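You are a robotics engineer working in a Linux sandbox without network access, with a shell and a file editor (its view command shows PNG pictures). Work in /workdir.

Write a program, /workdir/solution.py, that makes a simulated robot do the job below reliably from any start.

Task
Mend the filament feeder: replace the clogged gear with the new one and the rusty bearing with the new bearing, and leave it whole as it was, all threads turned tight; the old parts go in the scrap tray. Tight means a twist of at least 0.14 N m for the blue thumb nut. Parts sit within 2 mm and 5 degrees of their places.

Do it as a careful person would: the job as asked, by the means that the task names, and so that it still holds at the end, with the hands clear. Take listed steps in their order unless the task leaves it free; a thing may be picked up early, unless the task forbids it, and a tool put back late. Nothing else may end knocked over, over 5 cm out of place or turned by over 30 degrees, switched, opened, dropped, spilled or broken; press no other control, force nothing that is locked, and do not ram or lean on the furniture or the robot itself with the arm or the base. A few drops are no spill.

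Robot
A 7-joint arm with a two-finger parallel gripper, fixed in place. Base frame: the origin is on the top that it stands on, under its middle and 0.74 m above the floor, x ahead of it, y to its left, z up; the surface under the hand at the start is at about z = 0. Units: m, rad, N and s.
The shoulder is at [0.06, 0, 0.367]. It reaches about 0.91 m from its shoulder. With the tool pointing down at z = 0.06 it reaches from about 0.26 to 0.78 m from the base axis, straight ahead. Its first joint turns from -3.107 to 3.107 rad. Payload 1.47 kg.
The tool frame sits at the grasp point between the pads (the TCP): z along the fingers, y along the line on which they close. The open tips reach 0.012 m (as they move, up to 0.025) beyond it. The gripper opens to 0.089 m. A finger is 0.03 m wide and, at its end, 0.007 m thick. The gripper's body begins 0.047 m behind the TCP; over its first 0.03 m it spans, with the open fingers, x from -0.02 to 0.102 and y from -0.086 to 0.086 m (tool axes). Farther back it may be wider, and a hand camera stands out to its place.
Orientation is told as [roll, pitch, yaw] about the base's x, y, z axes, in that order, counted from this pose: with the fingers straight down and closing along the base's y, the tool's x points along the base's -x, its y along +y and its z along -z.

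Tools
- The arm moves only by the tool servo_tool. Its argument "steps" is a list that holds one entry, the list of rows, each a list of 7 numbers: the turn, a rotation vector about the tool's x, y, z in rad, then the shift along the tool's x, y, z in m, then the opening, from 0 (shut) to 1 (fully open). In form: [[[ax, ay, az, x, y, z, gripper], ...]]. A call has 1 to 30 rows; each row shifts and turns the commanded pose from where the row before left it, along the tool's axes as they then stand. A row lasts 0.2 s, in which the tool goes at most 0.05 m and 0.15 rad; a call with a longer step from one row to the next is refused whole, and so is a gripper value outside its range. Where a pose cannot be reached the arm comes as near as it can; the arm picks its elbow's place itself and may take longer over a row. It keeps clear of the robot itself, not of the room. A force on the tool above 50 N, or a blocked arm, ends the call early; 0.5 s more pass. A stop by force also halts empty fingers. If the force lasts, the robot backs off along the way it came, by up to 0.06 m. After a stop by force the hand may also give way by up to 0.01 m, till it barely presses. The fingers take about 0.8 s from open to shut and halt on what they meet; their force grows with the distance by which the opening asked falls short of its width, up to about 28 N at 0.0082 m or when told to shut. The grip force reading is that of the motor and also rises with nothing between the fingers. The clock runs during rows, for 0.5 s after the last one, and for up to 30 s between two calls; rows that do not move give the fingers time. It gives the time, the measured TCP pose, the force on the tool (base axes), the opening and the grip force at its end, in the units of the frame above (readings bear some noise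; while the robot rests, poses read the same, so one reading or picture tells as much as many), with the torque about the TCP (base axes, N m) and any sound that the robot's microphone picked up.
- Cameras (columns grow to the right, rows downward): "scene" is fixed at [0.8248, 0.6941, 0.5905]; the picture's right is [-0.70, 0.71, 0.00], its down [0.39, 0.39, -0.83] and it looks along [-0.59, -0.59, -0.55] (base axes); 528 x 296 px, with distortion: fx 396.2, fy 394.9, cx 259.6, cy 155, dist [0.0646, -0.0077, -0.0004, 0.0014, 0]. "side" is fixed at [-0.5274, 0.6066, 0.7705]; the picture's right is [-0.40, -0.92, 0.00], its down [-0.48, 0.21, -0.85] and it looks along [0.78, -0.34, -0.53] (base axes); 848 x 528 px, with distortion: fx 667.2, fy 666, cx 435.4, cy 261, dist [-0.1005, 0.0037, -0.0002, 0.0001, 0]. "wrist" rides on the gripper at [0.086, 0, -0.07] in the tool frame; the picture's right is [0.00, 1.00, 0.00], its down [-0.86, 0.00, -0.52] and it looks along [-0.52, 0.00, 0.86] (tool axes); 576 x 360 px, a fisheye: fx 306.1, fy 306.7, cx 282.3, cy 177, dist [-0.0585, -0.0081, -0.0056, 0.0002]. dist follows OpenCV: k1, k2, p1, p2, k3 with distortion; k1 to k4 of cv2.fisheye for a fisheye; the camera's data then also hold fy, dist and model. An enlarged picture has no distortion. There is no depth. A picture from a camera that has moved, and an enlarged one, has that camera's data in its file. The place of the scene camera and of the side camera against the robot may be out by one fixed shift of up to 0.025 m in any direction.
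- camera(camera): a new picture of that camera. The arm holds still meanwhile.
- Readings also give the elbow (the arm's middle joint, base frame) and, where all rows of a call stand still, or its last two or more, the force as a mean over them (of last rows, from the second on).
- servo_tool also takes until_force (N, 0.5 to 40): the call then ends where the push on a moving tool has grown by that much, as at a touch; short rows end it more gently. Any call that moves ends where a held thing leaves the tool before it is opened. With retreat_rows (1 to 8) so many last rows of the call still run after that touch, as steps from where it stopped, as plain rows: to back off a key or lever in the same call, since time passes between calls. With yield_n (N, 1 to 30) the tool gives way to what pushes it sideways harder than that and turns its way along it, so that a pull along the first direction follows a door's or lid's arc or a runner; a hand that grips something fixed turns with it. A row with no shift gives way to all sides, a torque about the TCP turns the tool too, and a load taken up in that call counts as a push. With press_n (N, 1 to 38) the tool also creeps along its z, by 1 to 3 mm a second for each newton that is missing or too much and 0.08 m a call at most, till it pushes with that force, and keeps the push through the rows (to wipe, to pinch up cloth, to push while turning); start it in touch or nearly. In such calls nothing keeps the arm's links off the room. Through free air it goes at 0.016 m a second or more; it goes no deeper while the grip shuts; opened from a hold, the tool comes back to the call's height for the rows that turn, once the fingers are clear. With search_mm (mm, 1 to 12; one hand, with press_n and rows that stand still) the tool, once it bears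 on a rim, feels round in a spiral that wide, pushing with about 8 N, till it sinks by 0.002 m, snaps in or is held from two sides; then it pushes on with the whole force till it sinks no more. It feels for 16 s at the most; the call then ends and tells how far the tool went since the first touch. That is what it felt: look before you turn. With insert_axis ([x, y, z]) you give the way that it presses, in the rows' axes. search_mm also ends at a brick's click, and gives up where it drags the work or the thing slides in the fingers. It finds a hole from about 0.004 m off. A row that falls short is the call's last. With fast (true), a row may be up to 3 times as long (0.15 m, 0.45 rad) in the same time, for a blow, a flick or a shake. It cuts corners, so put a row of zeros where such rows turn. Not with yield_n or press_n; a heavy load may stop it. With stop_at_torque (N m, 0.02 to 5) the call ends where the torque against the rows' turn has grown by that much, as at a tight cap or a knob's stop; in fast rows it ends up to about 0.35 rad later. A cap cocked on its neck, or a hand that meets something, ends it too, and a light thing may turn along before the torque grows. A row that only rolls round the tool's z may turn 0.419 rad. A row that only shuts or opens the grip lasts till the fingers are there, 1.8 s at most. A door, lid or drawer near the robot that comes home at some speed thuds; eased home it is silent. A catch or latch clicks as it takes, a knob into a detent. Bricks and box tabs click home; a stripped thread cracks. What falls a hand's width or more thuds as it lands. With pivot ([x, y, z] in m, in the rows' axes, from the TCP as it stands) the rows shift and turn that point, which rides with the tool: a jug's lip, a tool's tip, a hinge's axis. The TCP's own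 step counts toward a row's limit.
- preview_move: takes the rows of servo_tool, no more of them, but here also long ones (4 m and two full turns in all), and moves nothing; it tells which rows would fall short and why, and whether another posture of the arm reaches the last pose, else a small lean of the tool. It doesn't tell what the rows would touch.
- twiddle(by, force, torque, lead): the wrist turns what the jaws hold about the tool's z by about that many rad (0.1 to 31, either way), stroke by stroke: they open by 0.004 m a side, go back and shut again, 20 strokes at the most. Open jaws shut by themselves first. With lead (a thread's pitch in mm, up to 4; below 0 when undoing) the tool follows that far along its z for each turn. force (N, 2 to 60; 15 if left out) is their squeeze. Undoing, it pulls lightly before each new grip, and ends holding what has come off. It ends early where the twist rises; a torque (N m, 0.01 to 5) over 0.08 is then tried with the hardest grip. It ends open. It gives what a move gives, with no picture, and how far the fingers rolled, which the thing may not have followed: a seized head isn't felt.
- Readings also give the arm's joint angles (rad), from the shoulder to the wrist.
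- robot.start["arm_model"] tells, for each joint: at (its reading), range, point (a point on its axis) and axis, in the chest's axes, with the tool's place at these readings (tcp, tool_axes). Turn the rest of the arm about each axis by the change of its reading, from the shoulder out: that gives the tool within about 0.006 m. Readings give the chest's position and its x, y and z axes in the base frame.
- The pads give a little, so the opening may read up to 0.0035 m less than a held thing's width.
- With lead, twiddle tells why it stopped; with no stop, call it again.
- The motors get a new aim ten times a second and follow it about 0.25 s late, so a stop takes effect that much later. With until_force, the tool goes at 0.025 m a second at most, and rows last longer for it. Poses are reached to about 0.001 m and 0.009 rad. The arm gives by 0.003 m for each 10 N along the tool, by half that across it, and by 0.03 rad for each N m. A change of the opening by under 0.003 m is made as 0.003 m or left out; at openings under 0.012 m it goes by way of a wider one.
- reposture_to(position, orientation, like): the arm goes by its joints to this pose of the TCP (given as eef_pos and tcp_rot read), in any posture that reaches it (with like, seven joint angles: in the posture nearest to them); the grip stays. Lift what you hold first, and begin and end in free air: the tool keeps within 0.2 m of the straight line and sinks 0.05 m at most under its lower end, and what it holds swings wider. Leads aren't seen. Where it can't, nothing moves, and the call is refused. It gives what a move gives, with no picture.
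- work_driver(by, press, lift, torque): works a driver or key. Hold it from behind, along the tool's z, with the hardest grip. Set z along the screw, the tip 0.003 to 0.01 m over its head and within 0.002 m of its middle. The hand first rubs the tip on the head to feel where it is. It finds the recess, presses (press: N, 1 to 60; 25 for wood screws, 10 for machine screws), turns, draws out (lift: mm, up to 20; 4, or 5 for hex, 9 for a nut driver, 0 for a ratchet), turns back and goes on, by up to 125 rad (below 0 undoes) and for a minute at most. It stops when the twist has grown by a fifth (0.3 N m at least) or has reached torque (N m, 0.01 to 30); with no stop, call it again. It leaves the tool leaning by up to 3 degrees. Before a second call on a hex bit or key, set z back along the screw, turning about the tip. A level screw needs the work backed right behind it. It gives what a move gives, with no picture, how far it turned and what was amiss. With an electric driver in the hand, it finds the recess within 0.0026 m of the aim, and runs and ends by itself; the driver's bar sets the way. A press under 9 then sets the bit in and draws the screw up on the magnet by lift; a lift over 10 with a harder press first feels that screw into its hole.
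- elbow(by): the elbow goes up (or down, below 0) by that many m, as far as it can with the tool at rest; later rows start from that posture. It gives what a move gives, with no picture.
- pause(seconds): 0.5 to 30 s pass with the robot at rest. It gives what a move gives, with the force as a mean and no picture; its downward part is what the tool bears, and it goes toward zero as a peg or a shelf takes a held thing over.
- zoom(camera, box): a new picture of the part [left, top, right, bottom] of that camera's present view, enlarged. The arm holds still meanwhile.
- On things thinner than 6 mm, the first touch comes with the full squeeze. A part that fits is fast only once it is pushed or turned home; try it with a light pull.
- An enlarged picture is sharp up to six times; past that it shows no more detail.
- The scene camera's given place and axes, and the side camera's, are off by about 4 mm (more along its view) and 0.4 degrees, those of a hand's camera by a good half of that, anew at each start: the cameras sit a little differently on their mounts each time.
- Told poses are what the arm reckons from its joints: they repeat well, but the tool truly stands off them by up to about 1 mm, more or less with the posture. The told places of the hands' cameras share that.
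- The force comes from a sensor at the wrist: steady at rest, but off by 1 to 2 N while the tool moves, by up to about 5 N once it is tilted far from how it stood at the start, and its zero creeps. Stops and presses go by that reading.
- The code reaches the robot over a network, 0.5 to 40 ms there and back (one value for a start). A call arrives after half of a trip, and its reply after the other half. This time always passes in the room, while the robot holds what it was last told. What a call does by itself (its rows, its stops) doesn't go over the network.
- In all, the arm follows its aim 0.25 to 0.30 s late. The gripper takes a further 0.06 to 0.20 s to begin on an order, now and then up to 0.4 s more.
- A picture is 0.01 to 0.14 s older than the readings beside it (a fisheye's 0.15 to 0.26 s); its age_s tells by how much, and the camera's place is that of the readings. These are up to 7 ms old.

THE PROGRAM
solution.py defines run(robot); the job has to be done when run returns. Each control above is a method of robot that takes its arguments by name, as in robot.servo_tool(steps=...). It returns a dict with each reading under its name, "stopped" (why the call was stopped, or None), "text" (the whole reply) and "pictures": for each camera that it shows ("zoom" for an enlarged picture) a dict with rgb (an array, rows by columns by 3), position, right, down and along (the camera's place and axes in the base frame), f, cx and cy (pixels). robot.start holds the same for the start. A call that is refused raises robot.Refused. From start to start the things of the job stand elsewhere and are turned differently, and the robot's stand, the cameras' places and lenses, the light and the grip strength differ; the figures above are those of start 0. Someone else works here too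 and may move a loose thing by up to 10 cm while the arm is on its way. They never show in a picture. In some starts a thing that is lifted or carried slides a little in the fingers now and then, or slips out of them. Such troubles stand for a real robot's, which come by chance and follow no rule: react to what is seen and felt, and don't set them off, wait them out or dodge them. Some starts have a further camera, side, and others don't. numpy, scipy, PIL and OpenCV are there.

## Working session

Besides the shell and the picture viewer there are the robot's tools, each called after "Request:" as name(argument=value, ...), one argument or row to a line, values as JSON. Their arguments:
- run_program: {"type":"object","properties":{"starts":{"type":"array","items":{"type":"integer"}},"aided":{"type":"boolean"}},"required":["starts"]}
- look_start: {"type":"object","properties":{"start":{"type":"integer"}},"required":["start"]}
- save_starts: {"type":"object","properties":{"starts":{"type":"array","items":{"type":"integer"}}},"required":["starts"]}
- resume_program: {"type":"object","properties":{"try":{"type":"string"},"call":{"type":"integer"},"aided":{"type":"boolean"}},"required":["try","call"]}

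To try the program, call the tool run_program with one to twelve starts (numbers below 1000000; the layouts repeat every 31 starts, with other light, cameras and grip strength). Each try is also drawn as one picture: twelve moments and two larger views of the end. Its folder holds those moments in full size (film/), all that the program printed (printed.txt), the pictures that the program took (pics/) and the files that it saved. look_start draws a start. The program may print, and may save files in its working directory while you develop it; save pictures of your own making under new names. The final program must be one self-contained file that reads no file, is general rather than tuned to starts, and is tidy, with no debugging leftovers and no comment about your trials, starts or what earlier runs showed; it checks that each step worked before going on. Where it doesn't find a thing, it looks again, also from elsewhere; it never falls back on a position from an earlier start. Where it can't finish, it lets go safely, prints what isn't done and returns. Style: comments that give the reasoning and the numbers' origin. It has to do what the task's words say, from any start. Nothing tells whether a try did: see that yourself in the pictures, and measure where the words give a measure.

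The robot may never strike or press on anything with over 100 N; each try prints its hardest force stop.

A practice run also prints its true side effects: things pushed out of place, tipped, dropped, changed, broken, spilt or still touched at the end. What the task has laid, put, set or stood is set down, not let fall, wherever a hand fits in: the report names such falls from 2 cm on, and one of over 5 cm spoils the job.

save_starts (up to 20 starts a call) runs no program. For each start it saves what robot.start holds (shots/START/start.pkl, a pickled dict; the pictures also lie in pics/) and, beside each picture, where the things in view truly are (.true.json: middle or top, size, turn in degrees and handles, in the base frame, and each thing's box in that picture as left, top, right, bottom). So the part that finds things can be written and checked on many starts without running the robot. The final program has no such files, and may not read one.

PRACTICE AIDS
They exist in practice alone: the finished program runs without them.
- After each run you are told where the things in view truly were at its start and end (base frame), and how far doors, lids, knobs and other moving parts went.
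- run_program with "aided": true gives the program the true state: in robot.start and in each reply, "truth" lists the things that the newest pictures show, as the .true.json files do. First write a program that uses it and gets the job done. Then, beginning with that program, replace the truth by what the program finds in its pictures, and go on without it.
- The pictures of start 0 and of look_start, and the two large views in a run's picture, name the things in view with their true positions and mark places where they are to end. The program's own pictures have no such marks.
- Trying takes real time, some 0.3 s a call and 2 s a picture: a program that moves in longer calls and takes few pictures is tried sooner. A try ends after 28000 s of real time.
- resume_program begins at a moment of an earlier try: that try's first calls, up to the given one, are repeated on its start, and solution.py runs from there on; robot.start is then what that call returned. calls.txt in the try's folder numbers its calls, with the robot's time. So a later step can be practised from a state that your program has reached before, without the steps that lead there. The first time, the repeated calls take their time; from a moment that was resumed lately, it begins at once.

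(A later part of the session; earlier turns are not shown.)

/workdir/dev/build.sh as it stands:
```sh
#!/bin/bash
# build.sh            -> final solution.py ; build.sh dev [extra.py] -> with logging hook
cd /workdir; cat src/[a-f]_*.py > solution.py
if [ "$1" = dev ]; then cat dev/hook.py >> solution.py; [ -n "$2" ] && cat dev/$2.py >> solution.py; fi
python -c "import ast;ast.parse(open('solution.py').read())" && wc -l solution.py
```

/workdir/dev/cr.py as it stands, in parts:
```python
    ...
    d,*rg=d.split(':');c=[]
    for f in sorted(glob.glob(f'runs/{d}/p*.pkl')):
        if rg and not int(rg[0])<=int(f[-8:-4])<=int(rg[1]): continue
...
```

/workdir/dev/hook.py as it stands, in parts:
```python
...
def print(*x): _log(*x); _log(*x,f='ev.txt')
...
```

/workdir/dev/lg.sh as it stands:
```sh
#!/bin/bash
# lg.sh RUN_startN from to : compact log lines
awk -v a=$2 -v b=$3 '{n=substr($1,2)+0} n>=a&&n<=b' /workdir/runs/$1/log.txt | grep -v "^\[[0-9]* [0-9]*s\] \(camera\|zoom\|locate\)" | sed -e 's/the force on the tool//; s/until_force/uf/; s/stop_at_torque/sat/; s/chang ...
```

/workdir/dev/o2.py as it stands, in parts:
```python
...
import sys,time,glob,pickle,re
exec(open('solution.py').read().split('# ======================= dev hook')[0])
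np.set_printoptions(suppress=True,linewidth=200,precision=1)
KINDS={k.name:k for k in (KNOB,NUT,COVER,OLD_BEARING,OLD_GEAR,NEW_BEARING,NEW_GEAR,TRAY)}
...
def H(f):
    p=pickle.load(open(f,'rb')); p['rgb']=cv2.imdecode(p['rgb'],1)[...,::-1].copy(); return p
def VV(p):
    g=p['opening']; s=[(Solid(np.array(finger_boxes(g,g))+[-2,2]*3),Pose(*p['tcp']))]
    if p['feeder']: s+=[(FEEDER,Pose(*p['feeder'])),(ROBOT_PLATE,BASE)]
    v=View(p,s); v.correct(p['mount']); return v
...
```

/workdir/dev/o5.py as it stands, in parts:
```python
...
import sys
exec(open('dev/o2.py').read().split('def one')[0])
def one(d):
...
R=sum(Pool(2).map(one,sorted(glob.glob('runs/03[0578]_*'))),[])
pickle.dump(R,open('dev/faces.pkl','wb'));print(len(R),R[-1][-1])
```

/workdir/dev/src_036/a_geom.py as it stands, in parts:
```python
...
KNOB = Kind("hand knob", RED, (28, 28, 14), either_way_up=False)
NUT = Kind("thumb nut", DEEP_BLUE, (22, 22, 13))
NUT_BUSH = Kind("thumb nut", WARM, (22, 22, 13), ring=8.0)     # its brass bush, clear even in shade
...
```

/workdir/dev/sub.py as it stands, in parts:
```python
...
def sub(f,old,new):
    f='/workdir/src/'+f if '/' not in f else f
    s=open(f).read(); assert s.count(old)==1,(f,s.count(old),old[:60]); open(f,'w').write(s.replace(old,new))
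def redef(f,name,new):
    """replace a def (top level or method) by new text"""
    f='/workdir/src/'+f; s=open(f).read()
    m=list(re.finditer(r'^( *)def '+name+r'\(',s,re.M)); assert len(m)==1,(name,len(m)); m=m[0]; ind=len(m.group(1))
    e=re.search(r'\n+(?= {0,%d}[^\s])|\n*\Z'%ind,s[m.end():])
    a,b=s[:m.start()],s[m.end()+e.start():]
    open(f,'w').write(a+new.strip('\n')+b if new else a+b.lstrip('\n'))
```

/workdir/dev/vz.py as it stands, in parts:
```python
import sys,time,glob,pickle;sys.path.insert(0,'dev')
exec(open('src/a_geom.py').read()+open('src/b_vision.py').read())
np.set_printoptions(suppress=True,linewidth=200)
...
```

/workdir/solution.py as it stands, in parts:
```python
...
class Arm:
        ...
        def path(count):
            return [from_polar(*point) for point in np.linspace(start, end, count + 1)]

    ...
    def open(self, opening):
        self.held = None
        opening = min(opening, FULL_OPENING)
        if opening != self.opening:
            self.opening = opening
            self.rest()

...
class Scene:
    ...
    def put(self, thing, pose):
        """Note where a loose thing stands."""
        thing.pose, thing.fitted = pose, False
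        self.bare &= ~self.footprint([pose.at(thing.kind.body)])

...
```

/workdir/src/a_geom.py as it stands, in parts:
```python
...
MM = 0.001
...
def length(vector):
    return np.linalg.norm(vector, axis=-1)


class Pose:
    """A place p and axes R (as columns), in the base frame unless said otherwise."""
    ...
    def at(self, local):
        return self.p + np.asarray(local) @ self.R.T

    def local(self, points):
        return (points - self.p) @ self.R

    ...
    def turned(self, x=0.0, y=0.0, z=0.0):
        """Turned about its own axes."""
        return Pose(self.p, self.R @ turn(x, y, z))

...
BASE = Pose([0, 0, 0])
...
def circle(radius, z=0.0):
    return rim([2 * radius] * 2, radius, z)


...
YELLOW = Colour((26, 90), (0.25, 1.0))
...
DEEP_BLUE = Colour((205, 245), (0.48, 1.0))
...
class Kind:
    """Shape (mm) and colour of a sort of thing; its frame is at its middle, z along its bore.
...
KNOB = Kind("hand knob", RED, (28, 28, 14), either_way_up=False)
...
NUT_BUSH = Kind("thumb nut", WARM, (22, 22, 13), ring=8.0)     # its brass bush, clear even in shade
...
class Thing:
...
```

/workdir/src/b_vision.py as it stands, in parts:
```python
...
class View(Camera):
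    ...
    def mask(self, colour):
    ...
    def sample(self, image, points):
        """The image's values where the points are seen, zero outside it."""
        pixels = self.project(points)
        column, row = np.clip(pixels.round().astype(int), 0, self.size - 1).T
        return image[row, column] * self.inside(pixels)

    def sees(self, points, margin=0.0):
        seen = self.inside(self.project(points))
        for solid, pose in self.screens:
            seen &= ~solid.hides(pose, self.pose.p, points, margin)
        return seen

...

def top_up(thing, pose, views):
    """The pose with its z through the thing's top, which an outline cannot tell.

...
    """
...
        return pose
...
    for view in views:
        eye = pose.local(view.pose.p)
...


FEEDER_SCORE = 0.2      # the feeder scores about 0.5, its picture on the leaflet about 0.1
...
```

```bash
cd /workdir; cat > /tmp/e.py <<'EOF'
import sys; sys.path.insert(0,'dev')
from sub import *
redef('b_vision.py','top_up','''
def top_up(thing, pose, views):
    """The pose with its z through the thing's top, which an outline cannot tell.

    The knob and the nuts have a plain top, even to 5 % in brightness, and underneath a lead-in
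    whose shading is 20 % or more. With no steep view of a face, a thing lies as it was put.
    """
    kind = thing.kind
    pose = pose if pose.R[2, 2] > 0 else pose.turned(x=np.pi)
    if kind.either_way_up:
        return pose
    radii = np.arange(0.5, 8, 0.25) * MM
    face = pose.at(np.vstack([circle(radius, kind.height / 2) for radius in radii]))
    shadings = []
    for view in views:
        eye = pose.local(view.pose.p)
        off_bush = ndimage.distance_transform_edt(~ndimage.binary_fill_holes(view.mask(YELLOW)))
        plastic = view.sample(off_bush * length(eye) / view.focal[0] > 0.6 * MM, face)
        values = view.sample(view.value, face)[plastic & view.sees(face)]
        if eye[2] > 0.6 * length(eye) and len(values) > 0.3 * len(face):
            shadings.append(np.percentile(np.abs(values / np.median(values) - 1), 97))
    upright = min(shadings) < 0.11 if shadings else pose.R[:, 2] @ thing.pose.R[:, 2] > 0
    return pose if upright else pose.turned(x=np.pi)
''')
sub('a_geom.py','NUT = Kind("thumb nut", DEEP_BLUE, (22, 22, 13))','NUT = Kind("thumb nut", DEEP_BLUE, (22, 22, 13), either_way_up=False)')
EOF
python /tmp/e.py; dev/build.sh; cat > /tmp/t.py <<'EOF'
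import sys
src=open('dev/o2.py').read().split('def one')[0].replace("open('solution.py').read()","open('solution.py').read().replace('    upright = min(sh','    SH.append(min(shadings,default=-1))\\n    upright = min(sh')")
SH=[];exec(src)
np.set_printoptions(precision=2)
res={}
for nm,k,p,R,fs,T in pickle.load(open('dev/faces.pkl','rb')):
    P=top_up(Thing(KINDS[k],pose=BASE),Pose(p,R),[VV(H(f)) for f in fs])
    res.setdefault((k,int(round(T['tilt']/90))),[]).append(SH[-1])
for k,x in sorted(res.items()): print(k,len(x),np.sort(x)[:4],np.sort(x)[-4:])
EOF
python /tmp/t.py; e(){ awk -v a=$2 -v b=$3 '{n=substr($1,2)+0} n>=a&&n<=b' runs/$1/ev.txt | sed 's/  */ /g; s/ [0-9]*s\]/]/' | cut -c1-110; }; e 038_start8 383 440; echo; e 038_start23 311 370; echo; e 038_start17 402 450
```

```text
1609 solution.py
('hand knob', 0) 26 [0.01 0.01 0.01 0.01] [0.02 0.02 0.02 0.03]
('hand knob', 1) 2 [-1 -1] [-1 -1]
('hand knob', 2) 2 [0.79 0.87] [0.79 0.87]
('thumb nut', 0) 39 [0.01 0.01 0.02 0.02] [0.04 0.04 0.04 0.05]
('thumb nut', 1) 9 [-1 -1 -1 -1] [-1 -1 -1 -1]
('thumb nut', 2) 37 [0.16 0.17 0.17 0.17] [0.3  0.3  0.3  0.35]
[383] DROP rusty bearing hand [206. 30. 145.] -> [207. 29. 10.] tilt 0
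[383] Again: the rusty bearing left the fingers.
[391] measure scrap tray [ 0.5 -0.094 0.014] tilt 0/0 err [0. 0.6 0. ]
[397] measure rusty bearing [ 0.478 -0.094 0.006] tilt 2/0 err [ 0.3 0.1 -0. ]
[397] choose rusty bearing [ 0.43 0.03 0.03 0. -0.04] 22 36 0.0s
[409] choose rusty bearing [ 0.43 0.03 -0. -0. 0.04] 22 32 0.0s
[430] measure scrap tray [ 0.5 -0.094 0.014] tilt 0/0 err [0. 0.7 0. ]
[437] choose clogged gear [ 0.47 0.03 -0. -0. 0.06] 14 24 0.0s

[311] DROP rusty bearing hand [ 99. -62. 145.] -> [ 99. -62. 10.] tilt 0
[311] Again: the rusty bearing left the fingers.
[322] measure scrap tray [0.283 0.259 0.014] tilt 0/0 err [ 0.2 -0.4 0. ]
[328] measure rusty bearing [0.281 0.237 0.006] tilt 4/0 err [0.2 0.3 0.5]
[328] choose rusty bearing [ 0.32 0.03 0.08 -0. -0.05] 22 36 0.0s
[342] choose rusty bearing [ 0.32 0.03 -0. -0. 0.04] 22 32 0.0s
[359] measure scrap tray [0.283 0.26 0.014] tilt 0/0 err [ 0.2 -1.1 0. ]
[369] choose clogged gear [ 0.36 0.03 -0. -0. 0.11] 14 24 0.0s

[402] DROP rusty bearing hand [ 37. 89. 145.] -> [20. 0. 57.] tilt 0
[402] Again: the rusty bearing left the fingers.
[410] measure scrap tray [0.34 0.107 0.014] tilt 0/0 err [-1.3 0.8 0. ]
[416] measure rusty bearing [0.323 0.091 0.006] tilt 3/0 err [ 75.3 -61.9 -47.4]
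[416] choose rusty bearing [ 0.31 0.03 -0.04 -0.02 -0.01] 22 36 0.1s
[427] choose rusty bearing [ 0.28 0.03 -0. -0. 0.07] 22 32 0.0s
[444] measure scrap tray [0.34 0.107 0.014] tilt 0/0 err [-1.2 0.7 0. ]
```

```bash
cd /workdir; cat > dev/e.sh <<'EOF'
#!/bin/bash
awk -v a=$2 -v b=$3 '{n=substr($1,2)+0} n>=a&&n<=b' /workdir/runs/$1/ev.txt | grep -v "measure scrap" | sed 's/  */ /g; s/ [0-9]*s\]/]/; s/0\.\([0-9]\)/.\1/g' | cut -c1-${W:-110}
EOF
chmod +x dev/e.sh; dev/e.sh 038_start19 306 830 | head -50; W=170 dev/lg.sh 038_start19 531 534;  W=170 dev/lg.sh 038_start19 822 831; echo; dev/e.sh 038_start23 597 670; W=170 dev/lg.sh 038_start23 634 640;  W=170 dev/lg.sh 038_start23 661 661
```

```text
[306] DROP rusty bearing hand [ 44. 7. 145.] -> [ 35. 157. 11.] tilt 90
[306] Again: the rusty bearing left the fingers.
[329] measure rusty bearing [ .365 -.168 .006] NONE
[343] measure rusty bearing [ .398 -.101 .054] NONE
[354] measure rusty bearing [-.071 -.417 .005] NONE
[371] measure rusty bearing [ .332 -.008 .006] NONE
[388] measure rusty bearing [ .577 -.017 .006] NONE
[421] measure rusty bearing [-.105 -.33 .006] NONE
[433] measure rusty bearing [ .366 -.134 .054] NONE
[439] measure rusty bearing [ .43 -.082 .006] NONE
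[453] measure rusty bearing [ .384 -.111 .054] NONE
[471] measure rusty bearing [ .459 -.023 .006] NONE
[490] choose clogged gear [ .41 .03 -0. -0. -.05] 14 24 .0s
[492] THUD f2<travel<t2
[495] DROP clogged gear hand [ 89. 29. 145.] -> [-35. 163. 7.] tilt 90
[495] Again: the clogged gear left the fingers.
[515] measure clogged gear [ .41 -.146 .008] NONE
[523] measure clogged gear [ .288 -.008 .008] tilt 85/90 err [1.7 .6 1. ]
[523] choose clogged gear [ .23 .03 0. -.28 -1.21] 15 29 .5s
[533] Again: something is in the way of the hand.
[551] measure clogged gear [ .288 -.011 .008] tilt 85/90 err [1.2 .6 .6]
[551] choose clogged gear [ .23 .03 -.1 -.22 .34] 14 28 .5s
[556] Again: the clogged gear is no longer where it was.
[575] measure clogged gear [ .448 -.068 .008] NONE
[588] measure clogged gear [ .407 -.086 .008] NONE
[637] measure clogged gear [ .078 -.061 .008] NONE
[649] measure clogged gear [ .422 -.082 .007] NONE
[657] measure clogged gear [ .527 -.144 .008] NONE
[669] measure clogged gear [ .287 -.011 .008] tilt 84/90 err [1.4 1. .4]
[669] choose clogged gear [ .23 .03 -0. -.28 1.93] 15 29 .4s
[681] Again: the clogged gear is no longer where it was.
[696] measure clogged gear [ .287 -.011 .007] tilt 85/90 err [1.6 .8 .8]
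[696] choose clogged gear [ .24 .03 -.42 -.15 .32] 14 28 .6s
[702] Again: something is in the way of the hand.
[717] measure clogged gear [ .288 -.011 .008] tilt 84/90 err [1.9 .8 1.2]
[717] choose clogged gear [ .23 .03 -.12 .04 1.96] 15 29 .5s
[726] Again: something is in the way of the hand.
[746] measure clogged gear [ .468 -.06 .008] tilt 20/90 err [20.9 -56.1 2. ]
[746] choose clogged gear [ .44 .03 -.27 -.23 .84] 14 28 .1s
[755] Again: the fingers missed the clogged gear.
[777] measure clogged gear [ .487 -.068 .009] NONE
[787] measure clogged gear [ .795 -.22 .008] NONE
[816] measure clogged gear [ .287 -.01 .008] tilt 85/90 err [1.3 .6 .5]
[816] choose clogged gear [ .22 .03 .1 -.52 -1.19] 15 29 .5s
[828] choose clogged gear [ .41 .04 -0. -0. -.02] 15 25 .0s
[829] Again: it found no way there; nothing moved.
[830] Again: it found no way there; nothing moved.
[531] f2<lower<pick_up 2  p=[.2856,-.0278,.065] r=[-.098,.257,-2.024] F=[-.7,-.2,-.7] o=.0293 Mz=-.02 e=60,-90  
[533] f2<move<lower 18 {'uf': 5} p=[.2878,-.0202,.0356] r=[-.098,.257,-2.024] F=[-.8,-.3,-.6] o=.0293 Mz=-.02 e=108,-111   row 18:  touch
[533] Again: something is in the way of the hand.
[534] f2<move<rise 5  p=[.2864,-.0277,.0644] r=[-.098,.255,-2.024] F=[-.5,-.3,-.8] o=.0293 Mz=-.01 e=62,-91  
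[822] f2<lower<pick_up 2  p=[.2786,-.0424,.0629] r=[-.105,.518,-2.061] F=[-.7,.2,-1.2] o=.0293 Mz=-.04 e=46,-135  
[824] f2<move<lower 18 {'uf': 5} p=[.2837,-.0256,.0323] r=[-.105,.518,-2.061] F=[-.6,.0,-1.0] o=.0293 Mz=-.02 e=68,-184  
[825] f2<rest<lower 1  p=[.2835,-.0257,.0324] r=[-.105,.518,-2.061] F=[-.8,-.1,-1.2] o=.0293 Mz=-.03 e=68,-184  
[826] f2<rest<shut_on 1  p=[.2835,-.0257,.0324] r=[-.105,.518,-2.061] F=[-.6,.1,-1.1] o=.0152 Mz=-.02 e=68,-184  
[827] f2<move<rise 6  p=[.2781,-.0405,.0585] r=[-.108,.524,-2.065] F=[-.5,.1,-1.4] o=.0152 Mz=-.02 e=49,-144  
[828] f2<move<rise 9  p=[.2787,-.0402,.1455] r=[-.107,.522,-2.063] F=[-.8,-.2,-1.4] o=.0152 Mz=-.04 e=-76,-68  
[828] choose clogged gear [ .41  .04 -0.   -0.   -.02] 15 25 .0s
[829] f2<move<unfold 1  p=[.2787,-.0399,.1598] r=[-.108,.522,-2.063] F=[-.8,.0,-1.3] o=.0152 Mz=-.04 e=-99,-62  
[829] Again: it found no way there; nothing moved.
[830] f2<move<unfold 1  p=[.2788,-.04,.16] r=[-.107,.524,-2.063] F=[-.7,.0,-1.3] o=.0152 Mz=-.03 e=-99,-63  
[830] Again: it found no way there; nothing moved.
[831] f2<move<unfold 1  p=[.2788,-.04,.16] r=[-.108,.524,-2.063] F=[-.8,.0,-1.3] o=.0152 Mz=-.04 e=-99,-63  
[831] Again: it found no way there; nothing moved.

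[597] DROP cover hand [-49. -68. 145.] -> [-51. -80. 8.] tilt 3
[597] Again: the cover left the fingers.
[605] measure cover [.429 .243 .005] tilt 6/3 err [.4 0. 1.4]
[605] choose cover [ .46 .03 -.01 .11 -.26] 36 50 .1s
[620] Again: the cover left the fingers.
[630] measure cover [.43 .257 .005] tilt 13/4 err [0. .3 3.2]
[630] choose cover [ .45 .03 .02 .22 -.32] 36 50 .0s
[639] Again: the fingers missed the cover.
[649] measure cover [.436 .251 .011] tilt 4/4 err [-.4 .1 1.5]
[649] choose cover [ .46 .03 -.08 -0. -.42] 36 50 .0s
[661] Again: something is in the way of the hand.
[664] choose cover [ .3 .03 0. -0. -.01] 36 46 .0s
[667] Again: something is in the way of the hand.
[670] choose cover [ .29 .03 0. -0. -.02] 36 46 .0s
[634] f2<rest<lower 1  p=[.4277,.2609,.0673] r=[.214,-.044,-2.229] F=[.7,.4,.4] o=.0504 Mz=-.02 e=180,-5  
[636] f2<move<lower 18 {'uf': 5} p=[.4333,.2554,.0333] r=[.214,-.044,-2.229] F=[.8,.5,.2] o=.0504 Mz=-.02 e=204,-1  
[637] f2<rest<lower 1  p=[.433,.2553,.0333] r=[.214,-.044,-2.229] F=[.8,.4,.2] o=.0504 Mz=-.02 e=204,-1  
[638] f2<rest<shut_on 1  p=[.4338,.2565,.0357] r=[.215,-.042,-2.229] F=[-.3,1.0,5.3] o=.0 Mz=-.02 e=203,-1  
[639] f2<shut_on<pick_up 3  p=[.4339,.2564,.0357] r=[.215,-.042,-2.229] F=[-.2,.8,5.1] o=.0 Mz=-.03 e=203,-1  
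[639] Again: the fingers missed the cover.
[640] f2<rest<open 1  p=[.4336,.2563,.0359] r=[.213,-.044,-2.228] F=[.4,.7,.5] o=.008 Mz=-.03 e=203,-2  
[661] f2<move<lower 10 {'uf': 5} p=[.3803,.1755,.1396] r=[.0,.0,-3.138] F=[.2,.2,.0] o=.036 Mz=.0 e=65,-2   row 4:  touch
[661] Again: something is in the way of the hand.
```

```bash
cd /workdir; cat > dev/pic.py <<'EOF'
# pic.py S run:n,n ... : the last hook pictures at or before those calls
import sys,glob,pickle,cv2,numpy as np
S=int(sys.argv[1]);ims=[]
for a in sys.argv[2:]:
    d,ns=a.split(':');F=sorted(glob.glob(f'runs/{d}/p*.pkl'))
    for n in ns.split(','):
        f=[f for f in F if int(f[-8:-4])<=int(n)][-1];im=cv2.imdecode(pickle.load(open(f,'rb'))['rgb'],1);im=(255*(im/255)**.8).astype(np.uint8)
        c=np.zeros((S,S,3),np.uint8);im=cv2.resize(im,(S,S*im.shape[0]//im.shape[1]),interpolation=cv2.INTER_AREA)[:S];c[:len(im)]=im
        cv2.putText(c,f'{d[9:]}:{int(f[-8:-4])}',(2,12),0,.45,(255,255,255));ims.append(c)
C=min(1200//S,len(ims))
while len(ims)%C: ims.append(ims[0]*0)
cv2.imwrite('v/a.png',np.vstack([np.hstack(ims[i:i+C]) for i in range(0,len(ims),C)]))
EOF
python dev/pic.py 300 038_start19:521,532,556,700 038_start23:628,652 038_start25:410 038_start17:675
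```

```text
(no output)
```

View /workdir/v/a.png

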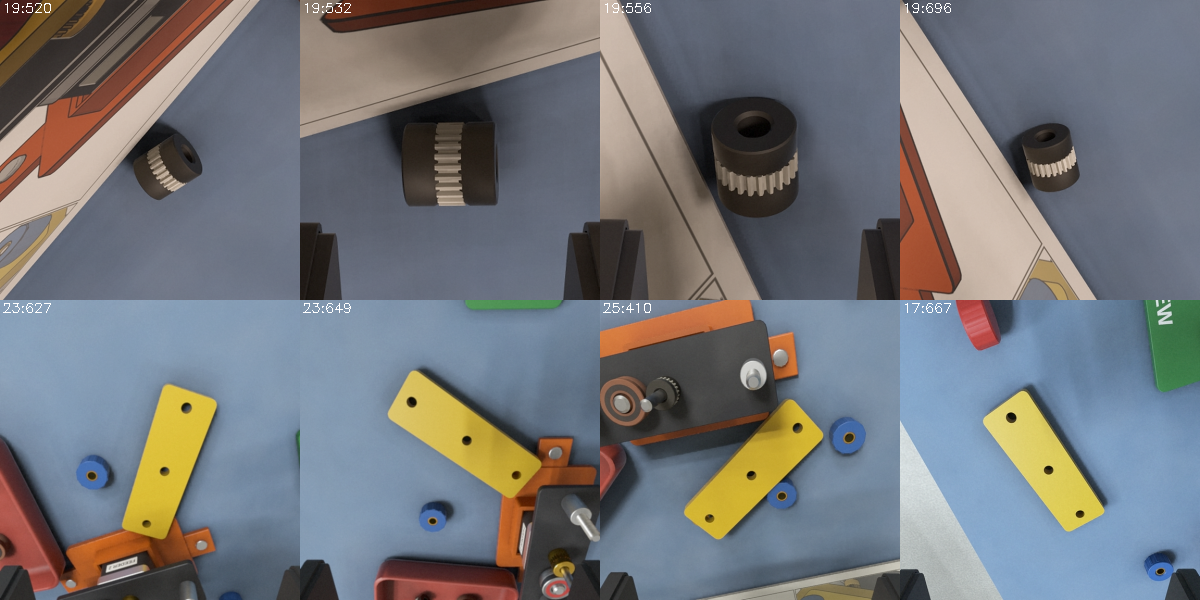

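```bash
cd /workdir; awk '{n=substr($1,2)+0} n>=355&&n<=371' runs/038_start19/log.txt | grep -E "zoom|locate" | cut -c1-130; W=150 dev/lg.sh 038_start23 655 667 | grep -v "rest<\|travel"; W=150 dev/lg.sh 038_start23 616 620; dev/e.sh 038_start17 667 700; python dev/pic.py 300 038_start19:362,365,368,371 038_start23:664,666 038_start17:679,690
```

```text
[356 518s] zoom zoom<round_about<places_to_try
[356 518s] locate rusty bearing 1 [ 0.3599 -0.1042  0.0829] misfit 0.25 cut [0.0] tilt 31/90 err [  3.9 -85.2  71.9]
[356 518s] locate rusty bearing 1 [ 0.3877 -0.0903  0.0813] misfit 0.22 cut [0.0] tilt 55/90 err [ 31.7 -71.3  70.3]
[356 518s] locate rusty bearing 1 [0.5184 0.1566 0.0112] misfit 0.21 cut [0.5] tilt 39/90 err [162.4 175.6   0.2]
[359 522s] zoom zoom<measure
[362 525s] zoom zoom<measure
[362 525s] locate rusty bearing 2 [ 0.3562 -0.0121  0.0128] misfit 1.87 cut [0.0, 0.0] tilt 82/90 err [0.2 6.9 1.8]
[368 532s] zoom zoom<measure
[368 532s] locate rusty bearing 2 [ 0.3563 -0.0073 -0.0081] misfit 2.06 cut [0.0, 0.0] tilt 75/90 err [  0.3  11.7 -19.1]
[368 532s] locate rusty bearing 2 [ 0.355  -0.0142  0.0109] misfit 2.95 cut [0.0, 0.0] tilt 85/90 err [-1.   4.8 -0.1]
[371 539s] zoom zoom<measure
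[371 539s] locate rusty bearing 2 [ 0.3568 -0.0131  0.0115] misfit 1.24 cut [0.0, 0.0] tilt 76/90 err [0.8 5.9 0.5]
[371 539s] locate rusty bearing 2 [ 0.3551 -0.0122  0.0113] misfit 1.82 cut [0.0, 0.0] tilt 81/90 err [-0.9  6.8  0.3]
[371 539s] locate rusty bearing 2 [ 0.3578 -0.0083 -0.0042] misfit 2.31 cut [0.0, 0.0] tilt 68/90 err [  1.8  10.7 -15.2]
[655] f2<move<lower 18 {'uf': 5} p=[.4551,.2405,.0305] r=[-.035,-.065,-2.171] F=[.3,.1,.5] o=.05 Mz=.0 e=210,-34  
[658] f2<move<rise 6  p=[.4569,.2422,.0596] r=[-.037,-.061,-2.171] F=[-.1,.2,-2.3] o=.036 Mz=-.01 e=194,-34  
[659] f2<move<rise 9  p=[.4567,.2419,.1451] r=[-.035,-.065,-2.172] F=[.5,.3,.0] o=.036 Mz=.0 e=142,-25  
[661] f2<move<lower 10 {'uf': 5} p=[.3803,.1755,.1396] r=[.0,.0,-3.138] F=[.2,.2,.0] o=.036 Mz=.0 e=65,-2   row 4:  touch
[661] Again: something is in the way of the hand.
[662] f2<move<rise 1  p=[.38,.1752,.1448] r=[.0,-.002,-3.138] F=[.5,.5,.1] o=.036 Mz=.0 e=60,-1  
[664] choose cover [ .3   .03  0.   -0.   -.01] 36 46 .0s
[667] f2<move<lower 27 {'uf': 5} p=[.1402,.2896,.0511] r=[.002,.002,-1.833] F=[.3,.5,.2] o=.036 Mz=-.01 e=129,-31   row 26:  touch
[667] Again: something is in the way of the hand.
[616] f2<rest<lower 1  p=[.4372,.2635,.0308] r=[.105,-.038,-2.273] F=[.3,.6,.5] o=.05 Mz=.0 e=207,-14  
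[617] f2<lower<pick_up 2  p=[.4369,.2644,.0308] r=[.105,-.038,-2.273] F=[.3,.3,.4] o=.05 Mz=-.01 e=208,-14  
[618] f2<rest<shut_on 1  p=[.4369,.2643,.0308] r=[.105,-.038,-2.273] F=[.5,.2,.5] o=.0364 Mz=.0 e=208,-14  
[619] f2<move<rise 5  p=[.4351,.2674,.0606] r=[.099,-.044,-2.272] F=[.5,.5,.0] o=.0364 Mz=-.02 e=190,-17  
[620] f2<move<rise 9  p=[.4353,.267,.1065] r=[.101,-.04,-2.271] F=[.4,.4,-.1] o=.0 Mz=-.02 e=159,-16   row 5: the held thing left the tool; the comman
[620] Again: the cover left the fingers.
[667] measure cover [.267 .375 .005] tilt 0/0 err [-20. 194.8 -67.5]
[667] choose cover [ .43 .03 -0. -0. .02] 36 50 .0s
[684] Again: the fingers missed the cover.
[693] measure cover [.266 .375 .005] NONE
```

View /workdir/v/a.png

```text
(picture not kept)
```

```bash
cd /workdir; dev/e.sh 038_start8 445 620 | grep -v NONE | head -5; dev/e.sh 038_start15 590 630; python dev/o4.py cover 600 038_start25:410; cp v/a.png v/b.png; n=$(dev/e.sh 038_start8 446 620 | grep -v NONE | grep measure | head -1 | sed 's/^\[\([0-9]*\).*/\1/'); python dev/o4.py 'clogged gear' 200 038_start8:$n; cp v/a.png v/c.png; python dev/o4.py 'new bearing' 200 038_start15:605,625; python -c "
import cv2,numpy as np
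cv2.imwrite('v/a.png',np.vstack([cv2.imread('v/b.png'),np.hstack([cv2.imread('v/c.png'),cv2.imread('v/a.png')])]))"
```

```text
[445] DROP clogged gear hand [ 38. -5. 158.] -> [ 34. -47. 8.] tilt 180
[445] Again: the clogged gear left the fingers.
[593] measure new bearing [ .356 -.399 .006] tilt 0/0 err [-1.4 1.5 -.5]
[593] choose new bearing [ .5 .03 -0. -0. -.06] 22 36 .1s
[609] THUD f2<travel<t2
[612] DROP new bearing hand [ 25. -104. 145.] -> [ 7. -99. 6.] tilt 180
[612] Again: the new bearing left the fingers.
[620] measure new bearing [ .329 -.405 .006] tilt 0/180 err [-.5 1.2 -.5]
[620] choose new bearing [ .5 .03 -0. -0. .03] 22 36 .1sTraceback (most recent call last):
  File "/workdir/dev/o4.py", line 8, in <module>
    n=int(n);lines=[int(l[1:].split()[0]) for l in open(f'runs/{d}/log.txt') if 'zoom zoom<measure' in l]
ValueError: invalid literal for int() with base 10: ''
Traceback (most recent call last):
  File "<string>", line 3, in <module>
    cv2.imwrite('v/a.png',np.vstack([cv2.imread('v/b.png'),np.hstack([cv2.imread('v/c.png'),cv2.imread('v/a.png')])]))
                                                           ~~~~~~~~~^^^^^^^^^^^^^^^^^^^^^^^^^^^^^^^^^^^^^^^^^^^^^^^
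ValueError: all the input array dimensions except for the concatenation axis must match exactly, but along dimension 0, the array at index 0 has size 600 and the array at index 1 has size 200
```

View /workdir/v/a.png

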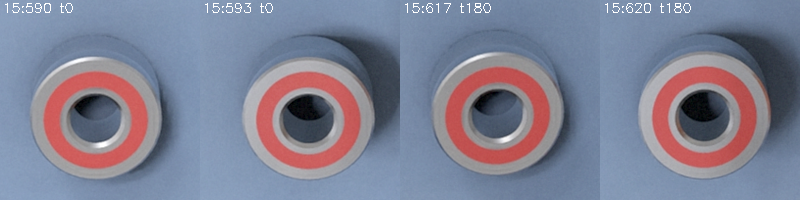

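```bash
cd /workdir; dev/e.sh 038_start8 445 660 | head -24; n=$(grep "measure cover" runs/038_start22/ev.txt | tail -1 | sed 's/^\[\([0-9]*\).*/\1/'); python dev/o4.py cover 400 038_start25:410 038_start22:$n; python -c "
import cv2
cv2.imwrite('v/b.png',cv2.imread('v/a.png')[:400])"; python dev/o3.py 'clogged gear' 038_start8:466,472,480;  python -c "
import cv2,numpy as np
cv2.imwrite('v/a.png',np.vstack([cv2.imread('v/b.png'),cv2.imread('v/a.png')]))"
```

```text
[445] DROP clogged gear hand [ 38. -5. 158.] -> [ 34. -47. 8.] tilt 180
[445] Again: the clogged gear left the fingers.
[465] measure clogged gear [ .309 -.13 .008] NONE
[479] measure clogged gear [ .305 -.171 .008] NONE
[493] measure clogged gear [ .306 -.172 .008] NONE
[499] measure clogged gear [.248 .105 .008] NONE
[513] measure clogged gear [ .306 -.171 .008] NONE
[535] measure clogged gear [ .304 -.171 .008] NONE
[555] measure clogged gear [ .306 -.171 .008] NONE
[561] measure clogged gear [ .541 -.145 .008] NONE
[573] measure clogged gear [ .457 -.146 .008] NONE
[593] measure clogged gear [ .307 -.17 .008] NONE
[611] measure clogged gear [-.161 -.136 .008] NONE
[626] measure clogged gear [ .305 -.171 .008] tilt 0/180 err [ 1.1 .2 -.5]
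[626] choose clogged gear [ .3 .03 -0. -0. .79] 14 28 .2s
[635] choose clogged gear [ .47 .04 -0. -0. .06] 14 24 .0s
[653] measure new gear [ .369 -.182 .008] tilt 0/0 err [ 1. .6 -.5]
[653] choose new gear [ .36 .03 -0. -0. -.01] 14 28 .0s
```

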